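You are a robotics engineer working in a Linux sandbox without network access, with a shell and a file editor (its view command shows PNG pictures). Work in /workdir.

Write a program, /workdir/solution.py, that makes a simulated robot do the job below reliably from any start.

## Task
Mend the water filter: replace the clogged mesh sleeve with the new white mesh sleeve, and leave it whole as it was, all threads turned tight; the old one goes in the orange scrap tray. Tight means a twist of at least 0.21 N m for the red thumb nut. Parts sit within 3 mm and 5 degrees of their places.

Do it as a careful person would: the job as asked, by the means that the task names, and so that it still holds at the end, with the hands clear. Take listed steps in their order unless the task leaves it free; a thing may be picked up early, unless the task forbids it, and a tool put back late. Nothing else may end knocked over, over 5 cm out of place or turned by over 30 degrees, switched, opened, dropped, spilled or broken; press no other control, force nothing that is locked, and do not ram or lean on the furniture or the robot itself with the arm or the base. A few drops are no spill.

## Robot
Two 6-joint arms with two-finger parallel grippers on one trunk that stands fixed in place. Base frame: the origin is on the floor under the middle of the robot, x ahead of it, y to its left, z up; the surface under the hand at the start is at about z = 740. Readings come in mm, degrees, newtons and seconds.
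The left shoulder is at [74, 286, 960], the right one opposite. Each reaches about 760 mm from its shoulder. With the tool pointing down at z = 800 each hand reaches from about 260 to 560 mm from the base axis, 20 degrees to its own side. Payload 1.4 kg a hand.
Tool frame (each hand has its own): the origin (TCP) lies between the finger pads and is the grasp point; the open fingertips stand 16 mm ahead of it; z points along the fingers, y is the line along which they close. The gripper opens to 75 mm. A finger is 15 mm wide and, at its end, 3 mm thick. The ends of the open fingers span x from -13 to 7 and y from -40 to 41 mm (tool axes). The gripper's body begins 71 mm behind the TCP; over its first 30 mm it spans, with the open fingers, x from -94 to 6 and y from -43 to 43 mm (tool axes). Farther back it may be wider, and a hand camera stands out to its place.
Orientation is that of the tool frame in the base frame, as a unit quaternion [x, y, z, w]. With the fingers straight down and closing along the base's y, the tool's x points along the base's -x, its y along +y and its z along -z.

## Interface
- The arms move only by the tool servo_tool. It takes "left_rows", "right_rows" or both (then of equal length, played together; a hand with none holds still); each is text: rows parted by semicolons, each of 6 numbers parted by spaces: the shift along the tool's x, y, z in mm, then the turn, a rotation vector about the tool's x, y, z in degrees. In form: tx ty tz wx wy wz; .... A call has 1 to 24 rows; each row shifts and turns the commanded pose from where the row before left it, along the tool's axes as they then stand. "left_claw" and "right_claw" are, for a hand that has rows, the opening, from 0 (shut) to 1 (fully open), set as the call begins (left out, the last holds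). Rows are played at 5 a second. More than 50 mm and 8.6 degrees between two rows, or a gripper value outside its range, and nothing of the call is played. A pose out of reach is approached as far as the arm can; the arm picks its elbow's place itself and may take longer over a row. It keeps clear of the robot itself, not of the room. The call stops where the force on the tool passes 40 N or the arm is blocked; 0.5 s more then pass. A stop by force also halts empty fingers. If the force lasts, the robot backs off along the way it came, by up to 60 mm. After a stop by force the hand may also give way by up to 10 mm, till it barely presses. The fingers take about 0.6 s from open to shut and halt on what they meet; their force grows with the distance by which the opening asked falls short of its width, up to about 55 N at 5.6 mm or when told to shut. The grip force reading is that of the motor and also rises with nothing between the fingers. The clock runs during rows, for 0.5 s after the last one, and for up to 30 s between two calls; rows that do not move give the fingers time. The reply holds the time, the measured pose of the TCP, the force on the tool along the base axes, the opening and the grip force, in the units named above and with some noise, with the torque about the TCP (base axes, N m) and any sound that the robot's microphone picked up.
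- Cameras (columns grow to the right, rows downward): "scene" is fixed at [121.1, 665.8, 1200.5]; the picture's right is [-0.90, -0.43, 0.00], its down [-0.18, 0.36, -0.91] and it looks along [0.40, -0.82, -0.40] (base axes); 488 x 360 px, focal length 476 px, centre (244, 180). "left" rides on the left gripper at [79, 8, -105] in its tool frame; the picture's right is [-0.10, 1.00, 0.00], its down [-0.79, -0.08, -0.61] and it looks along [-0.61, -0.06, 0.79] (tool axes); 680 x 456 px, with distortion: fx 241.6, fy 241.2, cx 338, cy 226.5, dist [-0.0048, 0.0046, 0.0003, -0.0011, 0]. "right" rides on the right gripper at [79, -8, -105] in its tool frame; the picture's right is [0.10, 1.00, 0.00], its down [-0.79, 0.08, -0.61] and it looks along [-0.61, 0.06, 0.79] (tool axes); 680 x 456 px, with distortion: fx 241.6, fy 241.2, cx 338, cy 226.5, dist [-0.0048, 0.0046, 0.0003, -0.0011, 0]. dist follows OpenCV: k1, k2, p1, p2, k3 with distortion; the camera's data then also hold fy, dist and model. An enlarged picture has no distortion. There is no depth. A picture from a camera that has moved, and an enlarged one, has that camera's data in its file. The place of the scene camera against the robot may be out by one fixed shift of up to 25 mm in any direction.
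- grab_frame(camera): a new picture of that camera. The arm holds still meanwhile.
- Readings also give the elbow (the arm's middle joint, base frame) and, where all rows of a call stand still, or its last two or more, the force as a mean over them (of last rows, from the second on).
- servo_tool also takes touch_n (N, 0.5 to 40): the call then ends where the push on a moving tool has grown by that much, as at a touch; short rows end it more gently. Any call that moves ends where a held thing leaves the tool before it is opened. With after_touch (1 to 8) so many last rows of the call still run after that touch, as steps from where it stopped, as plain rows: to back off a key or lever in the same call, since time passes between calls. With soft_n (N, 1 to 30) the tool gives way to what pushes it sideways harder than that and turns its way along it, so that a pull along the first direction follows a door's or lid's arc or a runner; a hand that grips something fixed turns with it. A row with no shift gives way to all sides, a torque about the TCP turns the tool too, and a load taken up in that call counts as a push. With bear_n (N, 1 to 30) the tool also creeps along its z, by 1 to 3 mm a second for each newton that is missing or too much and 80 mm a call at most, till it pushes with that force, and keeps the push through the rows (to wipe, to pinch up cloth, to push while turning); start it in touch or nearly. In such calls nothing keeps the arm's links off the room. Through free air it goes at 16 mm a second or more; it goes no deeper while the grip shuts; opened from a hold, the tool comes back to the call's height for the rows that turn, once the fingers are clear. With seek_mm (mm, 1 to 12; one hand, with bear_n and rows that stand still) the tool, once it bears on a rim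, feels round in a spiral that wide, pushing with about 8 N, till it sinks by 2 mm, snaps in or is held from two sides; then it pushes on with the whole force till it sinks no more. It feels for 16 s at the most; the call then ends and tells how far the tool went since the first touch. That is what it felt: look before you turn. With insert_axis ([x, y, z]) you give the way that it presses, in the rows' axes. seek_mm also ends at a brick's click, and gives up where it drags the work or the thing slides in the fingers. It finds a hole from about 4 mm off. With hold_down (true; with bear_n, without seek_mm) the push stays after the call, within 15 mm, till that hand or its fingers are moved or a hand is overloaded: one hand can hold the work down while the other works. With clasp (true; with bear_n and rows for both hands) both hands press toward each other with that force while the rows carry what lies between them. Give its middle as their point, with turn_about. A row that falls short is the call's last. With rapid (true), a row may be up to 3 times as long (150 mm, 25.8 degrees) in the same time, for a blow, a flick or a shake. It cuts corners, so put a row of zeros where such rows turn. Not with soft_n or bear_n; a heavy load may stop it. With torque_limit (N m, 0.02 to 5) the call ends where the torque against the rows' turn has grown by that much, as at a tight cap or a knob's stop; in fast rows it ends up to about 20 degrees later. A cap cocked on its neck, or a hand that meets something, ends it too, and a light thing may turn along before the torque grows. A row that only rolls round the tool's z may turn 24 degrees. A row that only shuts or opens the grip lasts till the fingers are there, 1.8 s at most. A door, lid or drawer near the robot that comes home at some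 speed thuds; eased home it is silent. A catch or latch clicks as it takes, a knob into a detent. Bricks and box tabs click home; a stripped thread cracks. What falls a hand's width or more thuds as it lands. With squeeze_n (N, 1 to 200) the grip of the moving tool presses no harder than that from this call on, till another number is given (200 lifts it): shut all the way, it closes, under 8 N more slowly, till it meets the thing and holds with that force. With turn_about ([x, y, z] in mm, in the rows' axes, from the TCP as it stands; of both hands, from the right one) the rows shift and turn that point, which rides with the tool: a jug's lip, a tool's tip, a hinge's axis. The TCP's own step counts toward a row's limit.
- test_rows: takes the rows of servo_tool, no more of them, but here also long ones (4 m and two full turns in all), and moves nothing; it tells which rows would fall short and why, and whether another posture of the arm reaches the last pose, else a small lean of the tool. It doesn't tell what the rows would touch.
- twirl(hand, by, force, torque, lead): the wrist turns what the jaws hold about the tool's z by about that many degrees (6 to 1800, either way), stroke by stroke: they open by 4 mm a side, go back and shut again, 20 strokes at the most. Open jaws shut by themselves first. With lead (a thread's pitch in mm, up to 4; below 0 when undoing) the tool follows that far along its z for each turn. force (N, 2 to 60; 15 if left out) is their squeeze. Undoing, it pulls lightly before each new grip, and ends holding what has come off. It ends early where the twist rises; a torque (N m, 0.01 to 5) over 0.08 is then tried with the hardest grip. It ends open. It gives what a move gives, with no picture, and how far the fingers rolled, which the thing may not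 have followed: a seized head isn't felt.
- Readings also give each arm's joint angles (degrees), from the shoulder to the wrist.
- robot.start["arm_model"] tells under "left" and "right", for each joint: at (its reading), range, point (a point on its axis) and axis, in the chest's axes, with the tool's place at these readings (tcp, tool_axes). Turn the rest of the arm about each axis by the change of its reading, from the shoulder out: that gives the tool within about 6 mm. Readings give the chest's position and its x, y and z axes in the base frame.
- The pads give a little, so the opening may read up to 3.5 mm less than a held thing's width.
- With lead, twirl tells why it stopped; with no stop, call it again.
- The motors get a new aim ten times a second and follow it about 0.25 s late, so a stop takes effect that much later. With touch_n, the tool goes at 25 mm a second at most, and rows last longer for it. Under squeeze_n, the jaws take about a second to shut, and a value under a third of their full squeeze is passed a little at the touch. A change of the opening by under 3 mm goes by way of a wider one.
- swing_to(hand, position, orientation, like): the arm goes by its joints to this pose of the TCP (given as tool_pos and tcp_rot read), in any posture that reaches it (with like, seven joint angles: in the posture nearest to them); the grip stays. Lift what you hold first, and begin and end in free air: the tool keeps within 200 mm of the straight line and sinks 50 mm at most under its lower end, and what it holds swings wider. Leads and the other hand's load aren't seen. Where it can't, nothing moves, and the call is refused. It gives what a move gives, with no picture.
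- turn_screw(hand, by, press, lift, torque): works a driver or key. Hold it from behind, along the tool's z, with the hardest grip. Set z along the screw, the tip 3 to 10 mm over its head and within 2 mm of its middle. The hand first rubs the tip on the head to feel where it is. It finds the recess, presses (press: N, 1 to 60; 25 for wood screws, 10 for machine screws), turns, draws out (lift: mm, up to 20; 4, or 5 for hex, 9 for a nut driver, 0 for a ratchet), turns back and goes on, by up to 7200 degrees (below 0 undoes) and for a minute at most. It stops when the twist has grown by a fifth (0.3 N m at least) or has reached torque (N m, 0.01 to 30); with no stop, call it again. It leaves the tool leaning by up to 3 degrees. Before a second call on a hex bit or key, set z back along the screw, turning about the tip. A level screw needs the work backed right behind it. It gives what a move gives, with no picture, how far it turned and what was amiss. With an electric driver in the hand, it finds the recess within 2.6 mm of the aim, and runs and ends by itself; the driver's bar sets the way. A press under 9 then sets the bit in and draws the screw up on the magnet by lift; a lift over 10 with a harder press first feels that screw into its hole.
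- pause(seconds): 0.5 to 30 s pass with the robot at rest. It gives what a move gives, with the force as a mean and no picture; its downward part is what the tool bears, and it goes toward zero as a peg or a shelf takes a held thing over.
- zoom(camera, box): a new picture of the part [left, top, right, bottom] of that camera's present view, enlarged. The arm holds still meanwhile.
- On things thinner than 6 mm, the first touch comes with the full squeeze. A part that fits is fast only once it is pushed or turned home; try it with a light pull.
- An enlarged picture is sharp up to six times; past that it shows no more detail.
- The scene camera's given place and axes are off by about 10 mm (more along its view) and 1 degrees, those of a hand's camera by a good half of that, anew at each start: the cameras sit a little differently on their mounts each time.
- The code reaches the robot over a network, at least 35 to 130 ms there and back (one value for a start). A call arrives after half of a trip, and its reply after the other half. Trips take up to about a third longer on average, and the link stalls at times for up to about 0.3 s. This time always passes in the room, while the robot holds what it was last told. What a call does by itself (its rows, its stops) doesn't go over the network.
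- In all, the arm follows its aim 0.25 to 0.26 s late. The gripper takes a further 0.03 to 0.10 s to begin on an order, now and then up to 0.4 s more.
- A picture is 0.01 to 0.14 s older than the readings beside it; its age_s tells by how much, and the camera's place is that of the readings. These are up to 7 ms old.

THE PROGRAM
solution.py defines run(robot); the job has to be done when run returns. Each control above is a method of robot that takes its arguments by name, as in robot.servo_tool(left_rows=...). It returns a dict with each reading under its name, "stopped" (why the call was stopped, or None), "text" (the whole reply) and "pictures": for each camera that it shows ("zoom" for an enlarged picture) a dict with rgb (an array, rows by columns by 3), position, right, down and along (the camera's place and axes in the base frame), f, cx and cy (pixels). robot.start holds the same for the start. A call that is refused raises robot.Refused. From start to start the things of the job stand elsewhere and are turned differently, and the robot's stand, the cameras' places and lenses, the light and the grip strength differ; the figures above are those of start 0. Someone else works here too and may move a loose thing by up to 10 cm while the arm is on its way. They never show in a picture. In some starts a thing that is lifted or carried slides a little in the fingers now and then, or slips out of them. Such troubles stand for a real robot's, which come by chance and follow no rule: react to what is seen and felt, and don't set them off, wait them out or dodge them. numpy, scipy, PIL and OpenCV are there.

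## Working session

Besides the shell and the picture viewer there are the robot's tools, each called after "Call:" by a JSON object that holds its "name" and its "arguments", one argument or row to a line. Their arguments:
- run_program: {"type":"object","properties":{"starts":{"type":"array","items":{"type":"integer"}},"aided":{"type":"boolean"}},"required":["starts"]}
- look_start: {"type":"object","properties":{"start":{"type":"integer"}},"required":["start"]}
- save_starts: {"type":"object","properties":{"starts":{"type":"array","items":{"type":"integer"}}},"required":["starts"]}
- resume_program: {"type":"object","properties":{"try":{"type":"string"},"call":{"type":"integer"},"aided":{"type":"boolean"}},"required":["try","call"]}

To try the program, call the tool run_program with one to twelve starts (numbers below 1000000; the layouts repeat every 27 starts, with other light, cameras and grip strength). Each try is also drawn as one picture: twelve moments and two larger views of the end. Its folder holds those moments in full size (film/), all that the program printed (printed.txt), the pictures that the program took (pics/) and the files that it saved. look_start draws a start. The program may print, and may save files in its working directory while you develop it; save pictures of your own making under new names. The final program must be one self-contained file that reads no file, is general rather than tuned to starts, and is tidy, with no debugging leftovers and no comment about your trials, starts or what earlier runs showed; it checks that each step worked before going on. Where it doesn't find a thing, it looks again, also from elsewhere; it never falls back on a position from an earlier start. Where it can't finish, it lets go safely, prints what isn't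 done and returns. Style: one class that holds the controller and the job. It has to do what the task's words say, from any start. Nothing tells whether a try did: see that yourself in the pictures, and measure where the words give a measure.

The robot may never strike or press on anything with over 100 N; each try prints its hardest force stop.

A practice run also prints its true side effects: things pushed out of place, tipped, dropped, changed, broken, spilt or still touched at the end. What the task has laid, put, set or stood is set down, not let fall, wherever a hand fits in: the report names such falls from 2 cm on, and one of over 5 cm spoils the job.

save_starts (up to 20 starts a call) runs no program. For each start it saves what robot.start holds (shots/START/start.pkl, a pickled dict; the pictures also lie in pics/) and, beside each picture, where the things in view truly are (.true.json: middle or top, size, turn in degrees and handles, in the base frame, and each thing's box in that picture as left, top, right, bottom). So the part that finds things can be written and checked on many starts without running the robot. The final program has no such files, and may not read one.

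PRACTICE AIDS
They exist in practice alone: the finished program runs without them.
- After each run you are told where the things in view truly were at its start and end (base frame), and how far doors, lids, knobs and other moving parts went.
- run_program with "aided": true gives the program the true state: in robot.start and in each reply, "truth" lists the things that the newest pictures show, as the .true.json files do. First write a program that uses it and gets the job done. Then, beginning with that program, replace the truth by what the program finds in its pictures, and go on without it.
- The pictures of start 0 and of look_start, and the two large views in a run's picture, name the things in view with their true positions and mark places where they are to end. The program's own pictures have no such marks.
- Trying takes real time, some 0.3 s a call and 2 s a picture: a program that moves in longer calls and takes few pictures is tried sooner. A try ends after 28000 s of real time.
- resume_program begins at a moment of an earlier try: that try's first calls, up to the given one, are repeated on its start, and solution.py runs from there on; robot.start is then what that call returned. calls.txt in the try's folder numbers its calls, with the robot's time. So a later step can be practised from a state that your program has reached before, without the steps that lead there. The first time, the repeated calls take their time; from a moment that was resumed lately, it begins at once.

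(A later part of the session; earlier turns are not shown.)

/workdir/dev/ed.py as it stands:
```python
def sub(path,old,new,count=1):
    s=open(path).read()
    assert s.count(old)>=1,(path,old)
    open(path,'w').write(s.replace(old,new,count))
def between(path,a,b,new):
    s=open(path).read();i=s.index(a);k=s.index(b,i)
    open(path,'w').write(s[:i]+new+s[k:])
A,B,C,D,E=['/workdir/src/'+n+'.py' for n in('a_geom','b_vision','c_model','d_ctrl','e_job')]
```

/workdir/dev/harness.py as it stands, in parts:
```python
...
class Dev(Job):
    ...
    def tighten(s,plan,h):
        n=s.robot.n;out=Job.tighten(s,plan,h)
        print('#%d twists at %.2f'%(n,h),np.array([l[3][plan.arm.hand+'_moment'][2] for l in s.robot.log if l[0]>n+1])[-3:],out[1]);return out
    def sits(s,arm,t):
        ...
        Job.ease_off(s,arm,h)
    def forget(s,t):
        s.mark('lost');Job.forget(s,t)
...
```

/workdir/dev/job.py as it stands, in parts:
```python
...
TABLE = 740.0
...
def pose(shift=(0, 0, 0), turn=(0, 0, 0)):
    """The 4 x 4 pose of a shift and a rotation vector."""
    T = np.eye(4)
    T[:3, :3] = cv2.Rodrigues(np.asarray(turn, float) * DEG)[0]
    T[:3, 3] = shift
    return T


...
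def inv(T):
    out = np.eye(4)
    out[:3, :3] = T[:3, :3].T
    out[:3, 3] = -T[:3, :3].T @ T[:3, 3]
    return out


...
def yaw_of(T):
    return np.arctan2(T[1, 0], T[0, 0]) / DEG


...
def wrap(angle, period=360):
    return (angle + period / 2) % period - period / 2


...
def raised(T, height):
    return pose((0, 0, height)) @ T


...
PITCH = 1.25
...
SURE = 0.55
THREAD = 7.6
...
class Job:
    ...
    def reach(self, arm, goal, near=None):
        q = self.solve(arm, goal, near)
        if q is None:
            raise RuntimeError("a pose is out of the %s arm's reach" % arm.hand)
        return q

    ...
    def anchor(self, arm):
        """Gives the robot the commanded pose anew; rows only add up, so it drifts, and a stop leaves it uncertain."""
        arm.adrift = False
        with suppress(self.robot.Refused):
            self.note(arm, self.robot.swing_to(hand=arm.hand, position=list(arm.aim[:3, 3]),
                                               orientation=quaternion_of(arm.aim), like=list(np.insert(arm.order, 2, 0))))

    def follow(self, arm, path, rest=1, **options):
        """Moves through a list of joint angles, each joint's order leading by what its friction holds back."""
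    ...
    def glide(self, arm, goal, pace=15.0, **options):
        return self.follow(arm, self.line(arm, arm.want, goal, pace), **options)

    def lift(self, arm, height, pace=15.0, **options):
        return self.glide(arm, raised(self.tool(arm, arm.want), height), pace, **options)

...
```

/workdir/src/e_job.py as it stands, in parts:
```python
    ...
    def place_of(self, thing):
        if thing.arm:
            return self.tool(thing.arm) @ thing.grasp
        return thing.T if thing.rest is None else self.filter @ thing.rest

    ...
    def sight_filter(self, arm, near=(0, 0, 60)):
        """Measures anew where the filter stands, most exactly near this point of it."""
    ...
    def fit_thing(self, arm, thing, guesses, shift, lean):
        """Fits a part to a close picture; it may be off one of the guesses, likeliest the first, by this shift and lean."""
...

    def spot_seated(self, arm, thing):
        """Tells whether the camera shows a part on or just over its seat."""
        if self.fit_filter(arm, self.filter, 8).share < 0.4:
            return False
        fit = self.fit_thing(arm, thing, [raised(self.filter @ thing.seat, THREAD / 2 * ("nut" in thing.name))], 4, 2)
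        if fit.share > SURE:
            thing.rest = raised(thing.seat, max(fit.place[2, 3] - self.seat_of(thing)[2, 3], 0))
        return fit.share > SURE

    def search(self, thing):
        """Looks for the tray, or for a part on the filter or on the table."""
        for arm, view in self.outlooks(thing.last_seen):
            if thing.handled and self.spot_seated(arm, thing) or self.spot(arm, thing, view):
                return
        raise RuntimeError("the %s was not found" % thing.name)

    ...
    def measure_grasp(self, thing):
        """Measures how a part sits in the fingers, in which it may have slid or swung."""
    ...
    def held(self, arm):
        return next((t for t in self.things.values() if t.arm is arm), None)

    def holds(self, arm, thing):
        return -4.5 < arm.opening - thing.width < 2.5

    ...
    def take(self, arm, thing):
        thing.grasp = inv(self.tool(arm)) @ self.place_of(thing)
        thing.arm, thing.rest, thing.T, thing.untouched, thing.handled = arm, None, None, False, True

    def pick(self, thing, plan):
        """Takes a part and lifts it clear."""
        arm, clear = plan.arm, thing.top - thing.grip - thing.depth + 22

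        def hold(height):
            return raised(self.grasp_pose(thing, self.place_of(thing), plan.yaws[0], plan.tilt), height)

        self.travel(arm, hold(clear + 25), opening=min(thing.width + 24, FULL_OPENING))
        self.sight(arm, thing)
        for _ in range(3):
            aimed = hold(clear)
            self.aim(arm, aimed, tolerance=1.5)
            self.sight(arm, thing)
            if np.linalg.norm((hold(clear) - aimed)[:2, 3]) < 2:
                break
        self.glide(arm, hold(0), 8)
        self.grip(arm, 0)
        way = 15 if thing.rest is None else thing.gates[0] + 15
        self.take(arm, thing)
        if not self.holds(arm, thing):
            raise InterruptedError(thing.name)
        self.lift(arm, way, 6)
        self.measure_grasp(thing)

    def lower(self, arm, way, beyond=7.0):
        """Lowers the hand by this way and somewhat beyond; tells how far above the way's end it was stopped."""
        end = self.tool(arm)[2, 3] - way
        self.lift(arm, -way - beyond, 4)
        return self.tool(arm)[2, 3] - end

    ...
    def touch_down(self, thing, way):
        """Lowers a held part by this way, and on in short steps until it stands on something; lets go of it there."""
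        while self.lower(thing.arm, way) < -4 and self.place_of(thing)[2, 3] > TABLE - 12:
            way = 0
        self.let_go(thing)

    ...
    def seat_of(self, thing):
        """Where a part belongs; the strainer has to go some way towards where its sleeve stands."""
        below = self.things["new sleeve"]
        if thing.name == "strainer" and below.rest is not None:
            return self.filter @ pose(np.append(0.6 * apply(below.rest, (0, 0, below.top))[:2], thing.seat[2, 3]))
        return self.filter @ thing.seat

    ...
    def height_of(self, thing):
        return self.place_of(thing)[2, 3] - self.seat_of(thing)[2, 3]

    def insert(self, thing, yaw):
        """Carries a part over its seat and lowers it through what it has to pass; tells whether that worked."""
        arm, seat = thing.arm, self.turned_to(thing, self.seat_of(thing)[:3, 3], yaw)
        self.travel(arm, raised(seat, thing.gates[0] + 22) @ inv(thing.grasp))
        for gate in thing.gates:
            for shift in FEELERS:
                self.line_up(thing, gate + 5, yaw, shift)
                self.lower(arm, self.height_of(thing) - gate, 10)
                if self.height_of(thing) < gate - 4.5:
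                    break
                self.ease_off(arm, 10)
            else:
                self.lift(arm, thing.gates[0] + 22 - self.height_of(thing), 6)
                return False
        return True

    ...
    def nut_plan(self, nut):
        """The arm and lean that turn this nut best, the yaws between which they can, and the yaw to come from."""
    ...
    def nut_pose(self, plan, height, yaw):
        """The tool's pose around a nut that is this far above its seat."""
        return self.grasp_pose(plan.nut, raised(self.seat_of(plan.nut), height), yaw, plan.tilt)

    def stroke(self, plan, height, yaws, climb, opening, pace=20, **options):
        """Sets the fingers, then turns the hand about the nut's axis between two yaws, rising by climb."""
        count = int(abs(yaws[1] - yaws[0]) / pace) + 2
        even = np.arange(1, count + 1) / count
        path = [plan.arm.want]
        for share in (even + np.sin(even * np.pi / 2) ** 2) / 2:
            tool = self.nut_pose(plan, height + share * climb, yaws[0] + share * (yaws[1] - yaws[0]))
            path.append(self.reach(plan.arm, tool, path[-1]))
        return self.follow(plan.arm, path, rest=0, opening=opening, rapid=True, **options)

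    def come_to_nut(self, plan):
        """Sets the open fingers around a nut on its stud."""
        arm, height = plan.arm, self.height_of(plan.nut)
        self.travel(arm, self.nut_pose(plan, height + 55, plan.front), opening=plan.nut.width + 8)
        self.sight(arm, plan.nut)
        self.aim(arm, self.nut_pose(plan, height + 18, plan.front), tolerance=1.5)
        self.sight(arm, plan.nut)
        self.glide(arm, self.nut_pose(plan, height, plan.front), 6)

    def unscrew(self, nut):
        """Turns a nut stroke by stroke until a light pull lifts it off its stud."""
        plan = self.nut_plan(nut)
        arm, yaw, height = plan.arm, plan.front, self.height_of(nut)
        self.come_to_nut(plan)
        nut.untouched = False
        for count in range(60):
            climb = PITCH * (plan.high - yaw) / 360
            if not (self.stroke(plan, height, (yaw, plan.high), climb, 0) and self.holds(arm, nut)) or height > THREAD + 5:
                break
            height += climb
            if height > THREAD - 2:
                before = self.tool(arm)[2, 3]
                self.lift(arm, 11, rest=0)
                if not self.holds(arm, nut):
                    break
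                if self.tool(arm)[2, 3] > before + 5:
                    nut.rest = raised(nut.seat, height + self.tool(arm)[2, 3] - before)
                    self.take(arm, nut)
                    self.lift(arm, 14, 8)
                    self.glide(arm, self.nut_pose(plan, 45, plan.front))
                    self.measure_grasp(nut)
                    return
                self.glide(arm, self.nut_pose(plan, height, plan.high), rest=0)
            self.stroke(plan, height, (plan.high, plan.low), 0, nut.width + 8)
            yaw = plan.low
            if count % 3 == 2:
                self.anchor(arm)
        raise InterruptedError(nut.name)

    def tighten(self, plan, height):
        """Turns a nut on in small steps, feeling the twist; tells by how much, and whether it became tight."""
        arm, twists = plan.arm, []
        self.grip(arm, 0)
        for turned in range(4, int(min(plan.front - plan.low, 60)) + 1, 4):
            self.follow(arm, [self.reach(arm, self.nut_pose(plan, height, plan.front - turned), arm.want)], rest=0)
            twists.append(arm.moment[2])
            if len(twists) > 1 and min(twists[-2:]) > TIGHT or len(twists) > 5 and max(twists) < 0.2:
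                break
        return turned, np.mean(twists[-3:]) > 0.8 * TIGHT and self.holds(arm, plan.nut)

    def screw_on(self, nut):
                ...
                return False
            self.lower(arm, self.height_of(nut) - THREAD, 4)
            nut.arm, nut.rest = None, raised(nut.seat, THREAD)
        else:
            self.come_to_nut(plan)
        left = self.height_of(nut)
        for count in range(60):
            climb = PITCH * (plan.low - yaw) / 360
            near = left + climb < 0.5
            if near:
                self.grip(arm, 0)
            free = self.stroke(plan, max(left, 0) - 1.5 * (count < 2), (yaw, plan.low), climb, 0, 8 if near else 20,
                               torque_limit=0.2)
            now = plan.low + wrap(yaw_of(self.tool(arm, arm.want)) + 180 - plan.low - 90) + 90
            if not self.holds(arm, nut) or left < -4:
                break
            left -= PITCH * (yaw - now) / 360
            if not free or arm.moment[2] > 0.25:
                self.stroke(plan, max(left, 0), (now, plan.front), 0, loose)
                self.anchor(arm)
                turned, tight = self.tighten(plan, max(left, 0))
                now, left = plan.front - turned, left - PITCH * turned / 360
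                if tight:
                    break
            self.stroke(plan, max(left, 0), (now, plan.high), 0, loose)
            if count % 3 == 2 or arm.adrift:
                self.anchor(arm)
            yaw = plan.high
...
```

```bash
cd /workdir && cp -r src src_v6 && cat > /tmp/e8.py <<'E'
from ed import *
between(E,'    def stroke(self','    def come_to_nut','''    def stroke(self, plan, height, yaws, climb, opening, pace=20, **options):
        """Sets the fingers and turns the hand about the nut's axis between two yaws, rising by climb; gives the yaw reached."""
        count = int(abs(yaws[1] - yaws[0]) / pace) + 2
        even = np.arange(1, count + 1) / count
        path = [plan.arm.want]
        for share in (even + np.sin(even * np.pi / 2) ** 2) / 2:
            tool = self.nut_pose(plan, height + share * climb, yaws[0] + share * (yaws[1] - yaws[0]))
            path.append(self.reach(plan.arm, tool, path[-1]))
        if self.follow(plan.arm, path, rest=0, opening=opening, rapid=True, **options):
            return yaws[1]
        return np.mean(yaws) + wrap(yaw_of(self.tool(plan.arm)) + 180 - np.mean(yaws))

''')
between(E,'    def unscrew','    def tighten','''    def unscrew(self, nut):
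        """Turns a nut stroke by stroke until a light pull lifts it off its stud."""
        plan = self.nut_plan(nut)
        arm, yaw, height = plan.arm, plan.front, self.height_of(nut)
        self.come_to_nut(plan)
        nut.untouched = False
        for count in range(60):
            # A nut that has left its thread can jam on the stud.
            care = dict(torque_limit=0.4) if height > THREAD - 2 else {}
            now = self.stroke(plan, height, (yaw, plan.high), PITCH * (plan.high - yaw) / 360, 0, **care)
            height += PITCH * (now - yaw) / 360
            if not self.holds(arm, nut) or height > THREAD + 5:
                break
            if height > THREAD - 2:
                before = self.tool(arm)[2, 3]
                self.lift(arm, 13, rest=0)
                if not self.holds(arm, nut):
                    break
                if self.tool(arm)[2, 3] > before + 3.5:
                    nut.rest = raised(nut.seat, height + self.tool(arm)[2, 3] - before)
                    self.take(arm, nut)
                    self.lift(arm, 14, 8)
                    self.glide(arm, self.nut_pose(plan, 45, plan.front))
                    self.measure_grasp(nut)
                    return
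                self.glide(arm, self.nut_pose(plan, height, now), rest=0)
            yaw = self.stroke(plan, height, (now, plan.low), 0, nut.width + 8)
            if count % 3 == 2 or arm.adrift:
                self.anchor(arm)
        raise InterruptedError(nut.name)

''')
between(E,'            near = left + climb < 0.5','                self.stroke(plan, max(left, 0), (now, plan.front), 0, loose)\n','''            now = self.stroke(plan, max(left, 0) - 1.5 * (count < 2), (yaw, plan.low), climb, 0,
                              20 if left + climb > 0.5 else 8, torque_limit=0.2)
            if not self.holds(arm, nut) or left < -4:
                break
            left -= PITCH * (yaw - now) / 360
            if now != plan.low or arm.moment[2] > 0.25:
''')
between(E,'    def spot_seated','    def search(self','''    def spot_seated(self, arm, thing):
        """Tells whether the camera shows a part on or over its seat."""
        try:
            self.sight_filter(arm)
        except InterruptedError:
            return False
        heights = np.arange(0, thing.gates[0] + 4, 8)
        fit = self.fit_thing(arm, thing, [raised(self.seat_of(thing), z) for z in heights], 4, 3)
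        if fit.share > SURE:
            thing.rest = inv(self.filter) @ fit.place
        return fit.share > SURE

''')
sub(E,'''                self.lower(arm, self.height_of(thing) - gate, 10)
''','''                self.lower(arm, self.height_of(thing) - gate, 10)
                if self.height_of(thing) > gate - 4.5:
                    self.wiggle(arm)
''')
sub(E,'''    def insert(self''','''    def wiggle(self, arm):
        """Circles a little while the hand bears down, for a part to find its way in."""
        middle, shares = self.tool(arm, arm.want), np.linspace(0, 1, 23)[1:]
        circles = 3 * np.sin(np.pi * shares) ** 2 * np.exp(5j * np.pi * shares)
        self.follow(arm, [self.reach(arm, pose((c.real, c.imag, 0)) @ middle, arm.want) for c in circles])

    def insert(self''')
sub(E,'''        way = 15 if thing.rest is None else thing.gates[0] + 15
        self.take(arm, thing)
        if not self.holds(arm, thing):
            raise InterruptedError(thing.name)
        self.lift(arm, way, 6)
        self.measure_grasp(thing)
''','''        seated = thing.rest is not None
        self.take(arm, thing)
        if not self.holds(arm, thing):
            raise InterruptedError(thing.name)
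        grasp = thing.grasp
        self.lift(arm, 15 + thing.gates[0] * seated, 6)
        self.measure_grasp(thing)
        if not seated and thing.grasp[2, 3] > grasp[2, 3] + 5:
            self.touch_down(thing, self.place_of(thing)[2, 3] - TABLE)
            raise RuntimeError("the %s slides in the fingers" % thing.name)
''')
H='/workdir/dev/harness.py'
sub(H,"    def forget(s,t):","""    def wiggle(s,arm):
        t=s.held(arm);h=s.height_of(t);Job.wiggle(s,arm);print('#%d wiggle'%s.robot.n,t.name,'%.1f %.1f'%(h,s.height_of(t)))
    def forget(s,t):""")
sub(H,"        print('#%d twists at","        print('#%d twists at")
sub(H,"[-3:],out[1])","[-3:],out[1],file=open('marks.txt','a'))")
E
PYTHONPATH=dev python3 /tmp/e8.py && bash dev/build.sh && sed -n '/def screw_on/,/# ----/p' src/e_job.py
```

```text
    def screw_on(self, nut):
        """Sets a nut on its stud, runs it down and tightens it; tells whether it then sits there."""
        plan = self.nut_plan(nut)
        arm, yaw, loose, tight = plan.arm, plan.front, nut.width + 8, False
        if nut.rest is None:
            self.fetch(nut, None, [arm], [plan.tilt])
            if not self.insert(nut, yaw):
                return False
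            self.lower(arm, self.height_of(nut) - THREAD, 4)
            nut.arm, nut.rest = None, raised(nut.seat, THREAD)
        else:
            self.come_to_nut(plan)
        left = self.height_of(nut)
        for count in range(60):
            climb = PITCH * (plan.low - yaw) / 360
            now = self.stroke(plan, max(left, 0) - 1.5 * (count < 2), (yaw, plan.low), climb, 0,
                              20 if left + climb > 0.5 else 8, torque_limit=0.2)
            if not self.holds(arm, nut) or left < -4:
                break
            left -= PITCH * (yaw - now) / 360
            if now != plan.low or arm.moment[2] > 0.25:
                self.stroke(plan, max(left, 0), (now, plan.front), 0, loose)
                self.anchor(arm)
                turned, tight = self.tighten(plan, max(left, 0))
                now, left = plan.front - turned, left - PITCH * turned / 360
                if tight:
                    break
            self.stroke(plan, max(left, 0), (now, plan.high), 0, loose)
            if count % 3 == 2 or arm.adrift:
                self.anchor(arm)
            yaw = plan.high
        self.stroke(plan, max(left, 0), (now, plan.front), 0, loose + 4)
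        self.lift(arm, 40)
        nut.rest = raised(nut.seat, max(left, 0))
        if self.sits(arm, nut):
            return tight
        if tight:
            self.unscrew(nut)
        return False

    # ------------------------------------------------------------ the job
```

```bash
cd /workdir; ls; ls runs | tail -20; wc -l src/*.py dev/job.py; cat dev/sol_dev.py; cat dev/harness.py
```

```text
dev
pics
runs
shots
solution.py
src
src_v1
src_v2
src_v3
src_v4
src_v5
src_v6
start0
020_start17
020_start18
020_start19
020_start22
020_start23
020_start24
020_start25
020_start5
021_start103
021_start104
021_start105
021_start106
021_start109
021_start113
021_start122
021_start123
021_start124
021_start125
021_start126
021_start127
   121 src/a_geom.py
   270 src/b_vision.py
    64 src/c_model.py
   315 src/d_ctrl.py
   762 src/e_job.py
  1532 dev/job.py
  3064 total
import sys,traceback; sys.path.insert(0,'/workdir/dev')
from harness import *
def run(robot):
    j=begin(robot)
    try: j.mend();j.mark('done')
    except Exception: traceback.print_exc(file=sys.stdout)
    finally: finish(j)
import pickle, sys, os, time, numpy as np, cv2
import job
from job import *
np.set_printoptions(linewidth=200,suppress=True,precision=2)
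class Proxy:
    def __init__(s,r,n=0): s.r=r;s.n=n;s.start=r.start;s.Refused=r.Refused;s.truth=r.start.get('truth');s.log=[];s.last=r.start
    def __getattr__(s,name):
        f=getattr(s.r,name)
        def call(**kw):
            s.n+=1;out=f(**kw)
            if name in('zoom','grab_frame'): s.truth=out.get('truth')
            if 'left_tool_pos' in out: s.last=out
            s.log.append((s.n,name,kw,{k:v for k,v in out.items() if k!='pictures'}))
            if out.get('stopped') and 'torque' not in out['stopped']: print('  #%d STOPPED'%s.n,out['stopped'][:110].replace('; the commanded pose is now the measured one',''))
            for l in out.get('text','').split('\n'):
                if any(w in l for w in('sound','heard','thud','click','crack')): print('  #%d'%s.n,l)
            return out
        return call
    def things(s,*names):
        t=s.truth
        if isinstance(t,dict): t=t.get('things',[])
        return [(x['name'],x.get('centre'),x.get('yaw'),x.get('tilt')) for x in t or [] if not names or any(n in x['name'] for n in names)]
PX=[None]
def draw(view,fit):
    im=view.rgb.copy()
    if hasattr(view,'hidden'):
        c,_=cv2.findContours(view.hidden,cv2.RETR_LIST,cv2.CHAIN_APPROX_SIMPLE);cv2.drawContours(im,c,-1,(90,90,200),1)
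    if hasattr(fit,'edges'):
        for u,g,sg in zip(fit.edges.pixels,fit.good,fit.edges.signed):
            cv2.circle(im,tuple((u*16).astype(int)),16,((0,255,0) if sg else (0,255,255)) if g else (255,0,255),-1,cv2.LINE_AA,4)
    cv2.putText(im,'%.2f'%fit.share,(5,450),0,.6,(255,255,0),2)
    return im
_fit=job.fit_edges;CNT={}
def fit_logged(view,*a,**k):
    fit=_fit(view,*a,**k)
    if PX[0] is not None:
        n=getattr(view,'n',PX[0].n);CNT[n]=CNT.get(n,0)+1
        cv2.imwrite('fit_%03d_%d.jpg'%(n,CNT[n]),draw(view,fit)[...,::-1])
    return fit
job.fit_edges=fit_edges=fit_logged
class Dev(Job):
    def look(s,arm,*a,**k):
        v=Job.look(s,arm,*a,**k);v.n=s.robot.n
        pickle.dump(dict(hand=arm.hand,f=v.f,centre=v.centre,opening=v.opening,camera=v.camera,q=arm.q,sense=arm.sense,errors=arm.errors,mount=true_mount(arm,arm.errors),filter=s.filter,truth=s.robot.truth),open('view_%03d.pkl'%v.n,'wb'));cv2.imwrite('view_%03d.png'%v.n,v.rgb[...,::-1])
        return v
    def fit_body(s,view,solids,T,sigma,slack,others=()):
        f=Job.fit_body(s,view,solids,T,sigma,slack,others)
        name=next((t.name for t in s.things.values() if t.solids is solids),'filter')
        held=name!='filter' and s.things[name].arm is not None
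        with open('fits.txt','a') as o: print(getattr(view,'n',0),name+'*'*held,'%.2f'%f.share,'lean %.1f'%lean_of(f.place),'d',(f.place[:3,3]-T[:3,3]).round(1),'at',f.place[:3,3].round(1),'yaw %.1f'%yaw_of(f.place),file=o)
        return f
    def pick(s,t,plan):
        print('#%d pick'%s.robot.n,t.name,plan.arm.hand,'%.2f'%plan.merit,plan.tilt,np.round(plan.yaws),s.place_of(t)[:3,3].round(),file=open('marks.txt','a'));Job.pick(s,t,plan)
    def nut_plan(s,nut):
        p=Job.nut_plan(s,nut);print('#%d'%s.robot.n,nut.name,p.arm.hand,p.tilt,round(p.low),round(p.high),round(p.front),file=open('marks.txt','a'));return p
    def tighten(s,plan,h):
        n=s.robot.n;out=Job.tighten(s,plan,h)
        print('#%d twists at %.2f'%(n,h),np.array([l[3][plan.arm.hand+'_moment'][2] for l in s.robot.log if l[0]>n+1])[-3:],out[1],file=open('marks.txt','a'));return out
    def sits(s,arm,t):
        ok=Job.sits(s,arm,t);print('#%d'%s.robot.n,t.name,'sits',ok,apply(t.rest,(0,0,t.top))-apply(t.seat,(0,0,t.top)),'lean %.1f yaw %.1f'%(lean_of(t.rest),yaw_of(t.rest)),file=open('marks.txt','a') if ok else sys.stdout);return ok
    def ease_off(s,arm,h):
        if h>0: print('#%d blocked'%s.robot.n,s.held(arm).name,'%.1f'%s.height_of(s.held(arm)))
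        Job.ease_off(s,arm,h)
    def wiggle(s,arm):
        t=s.held(arm);h=s.height_of(t);Job.wiggle(s,arm);print('#%d wiggle'%s.robot.n,t.name,'%.1f %.1f'%(h,s.height_of(t)))
    def forget(s,t):
        s.mark('lost');Job.forget(s,t)
    def persist(s,action,t):
        s.k=getattr(s,'k',-1)+1
        if s.k==0: s.mark('cal')
        s.mark('s%d'%s.k)
        def logged(t):
            try: return action(t)
            except (RuntimeError,s.robot.Refused) as e: print('#%d ERROR'%s.robot.n,e);raise
            except InterruptedError: raise
            except Exception:
                import traceback;traceback.print_exc(file=sys.stdout);raise
        Job.persist(s,logged,t)
    def measure_grasp(s,t):
        g=t.grasp;Job.measure_grasp(s,t);d=apply(t.grasp,(0,0,t.grip))-apply(g,(0,0,t.grip));a=np.arccos(min(t.grasp[:3,2]@g[:3,2],1))/DEG
        if np.linalg.norm(d)>3.5 or a>4: print('#%d SLID'%s.robot.n,t.name,d,'%.1f'%a)
    def mark(s,name):
        if name=='lost': name+=str(s.robot.n)
        print('MARK',name,s.robot.n,'t',s.robot.last['time'],file=open('marks.txt','a'))
        pickle.dump((s.robot.n,{k:v for k,v in vars(s).items() if k!='robot'}),open('mark_%s.pkl'%name,'wb'))
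    def show(s,arm,tag=''):
        T=s.tool(arm);off=unstep(inv(forward(arm,arm.want))@forward(arm,arm.q));W=s.tool(arm,arm.want)
        print('#%d'%s.robot.n,tag,arm.hand,'tcp',T[:3,3],'off',T[:3,3]-W[:3,3],off[3:],'lag',arm.order-arm.q,'F',arm.force,'M',arm.moment,'op',arm.opening,s.robot.last[arm.hand+'_finger_force'])
def begin(robot,cls=Dev,resume=None):
    p=PX[0]=Proxy(robot)
    if resume is None: return cls(p)
    p.n,state=pickle.load(open('/workdir/runs/%s/mark_%s.pkl'%resume,'rb'))
    j=cls.__new__(cls);vars(j).update(state);j.robot=p
    old=j.things;j.things={n:make_thing(n,*part) for n,part in PARTS.items()}
    for n,o in old.items():
        t=j.things[n]
        if hasattr(o,'rest'):
            for k in vars(o):
                if k in('rest','T','arm','grasp','untouched') or not hasattr(t,k): setattr(t,k,getattr(o,k))
        elif o.seat is None: t.rest=None;t.untouched=False;t.T=o.T;t.arm=o.arm;t.grasp=o.grasp
    return j
def finish(j): pickle.dump(j.robot.log,open('log.pkl','wb'))
def load_view(run,n):
    import glob
    d=pickle.load(open('/workdir/runs/%s/view_%03d.pkl'%(run,n),'rb'));v=Bag(**d)
    v.rgb=cv2.imread('/workdir/runs/%s/view_%03d.png'%(run,n))[...,::-1].copy()
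    v.smooth=cv2.GaussianBlur(v.rgb.astype('f'),(0,0),.7);v.size=np.array(v.rgb.shape[1::-1]);v.hidden=finger_mask(v,inv(v.mount));v.n=n
    return v
def tile(ims,out='/workdir/dev/m.png',cols=3,scale=1):
    h=max(i.shape[0] for i in ims);w=max(i.shape[1] for i in ims);rows=(len(ims)+cols-1)//cols
    M=np.zeros((h*rows,w*cols,3),'uint8')
    for k,i in enumerate(ims): M[(k//cols)*h:(k//cols)*h+i.shape[0],(k%cols)*w:(k%cols)*w+i.shape[1]]=i
    cv2.imwrite(out,cv2.resize(M,None,fx=scale,fy=scale,interpolation=cv2.INTER_AREA)[...,::-1])
```

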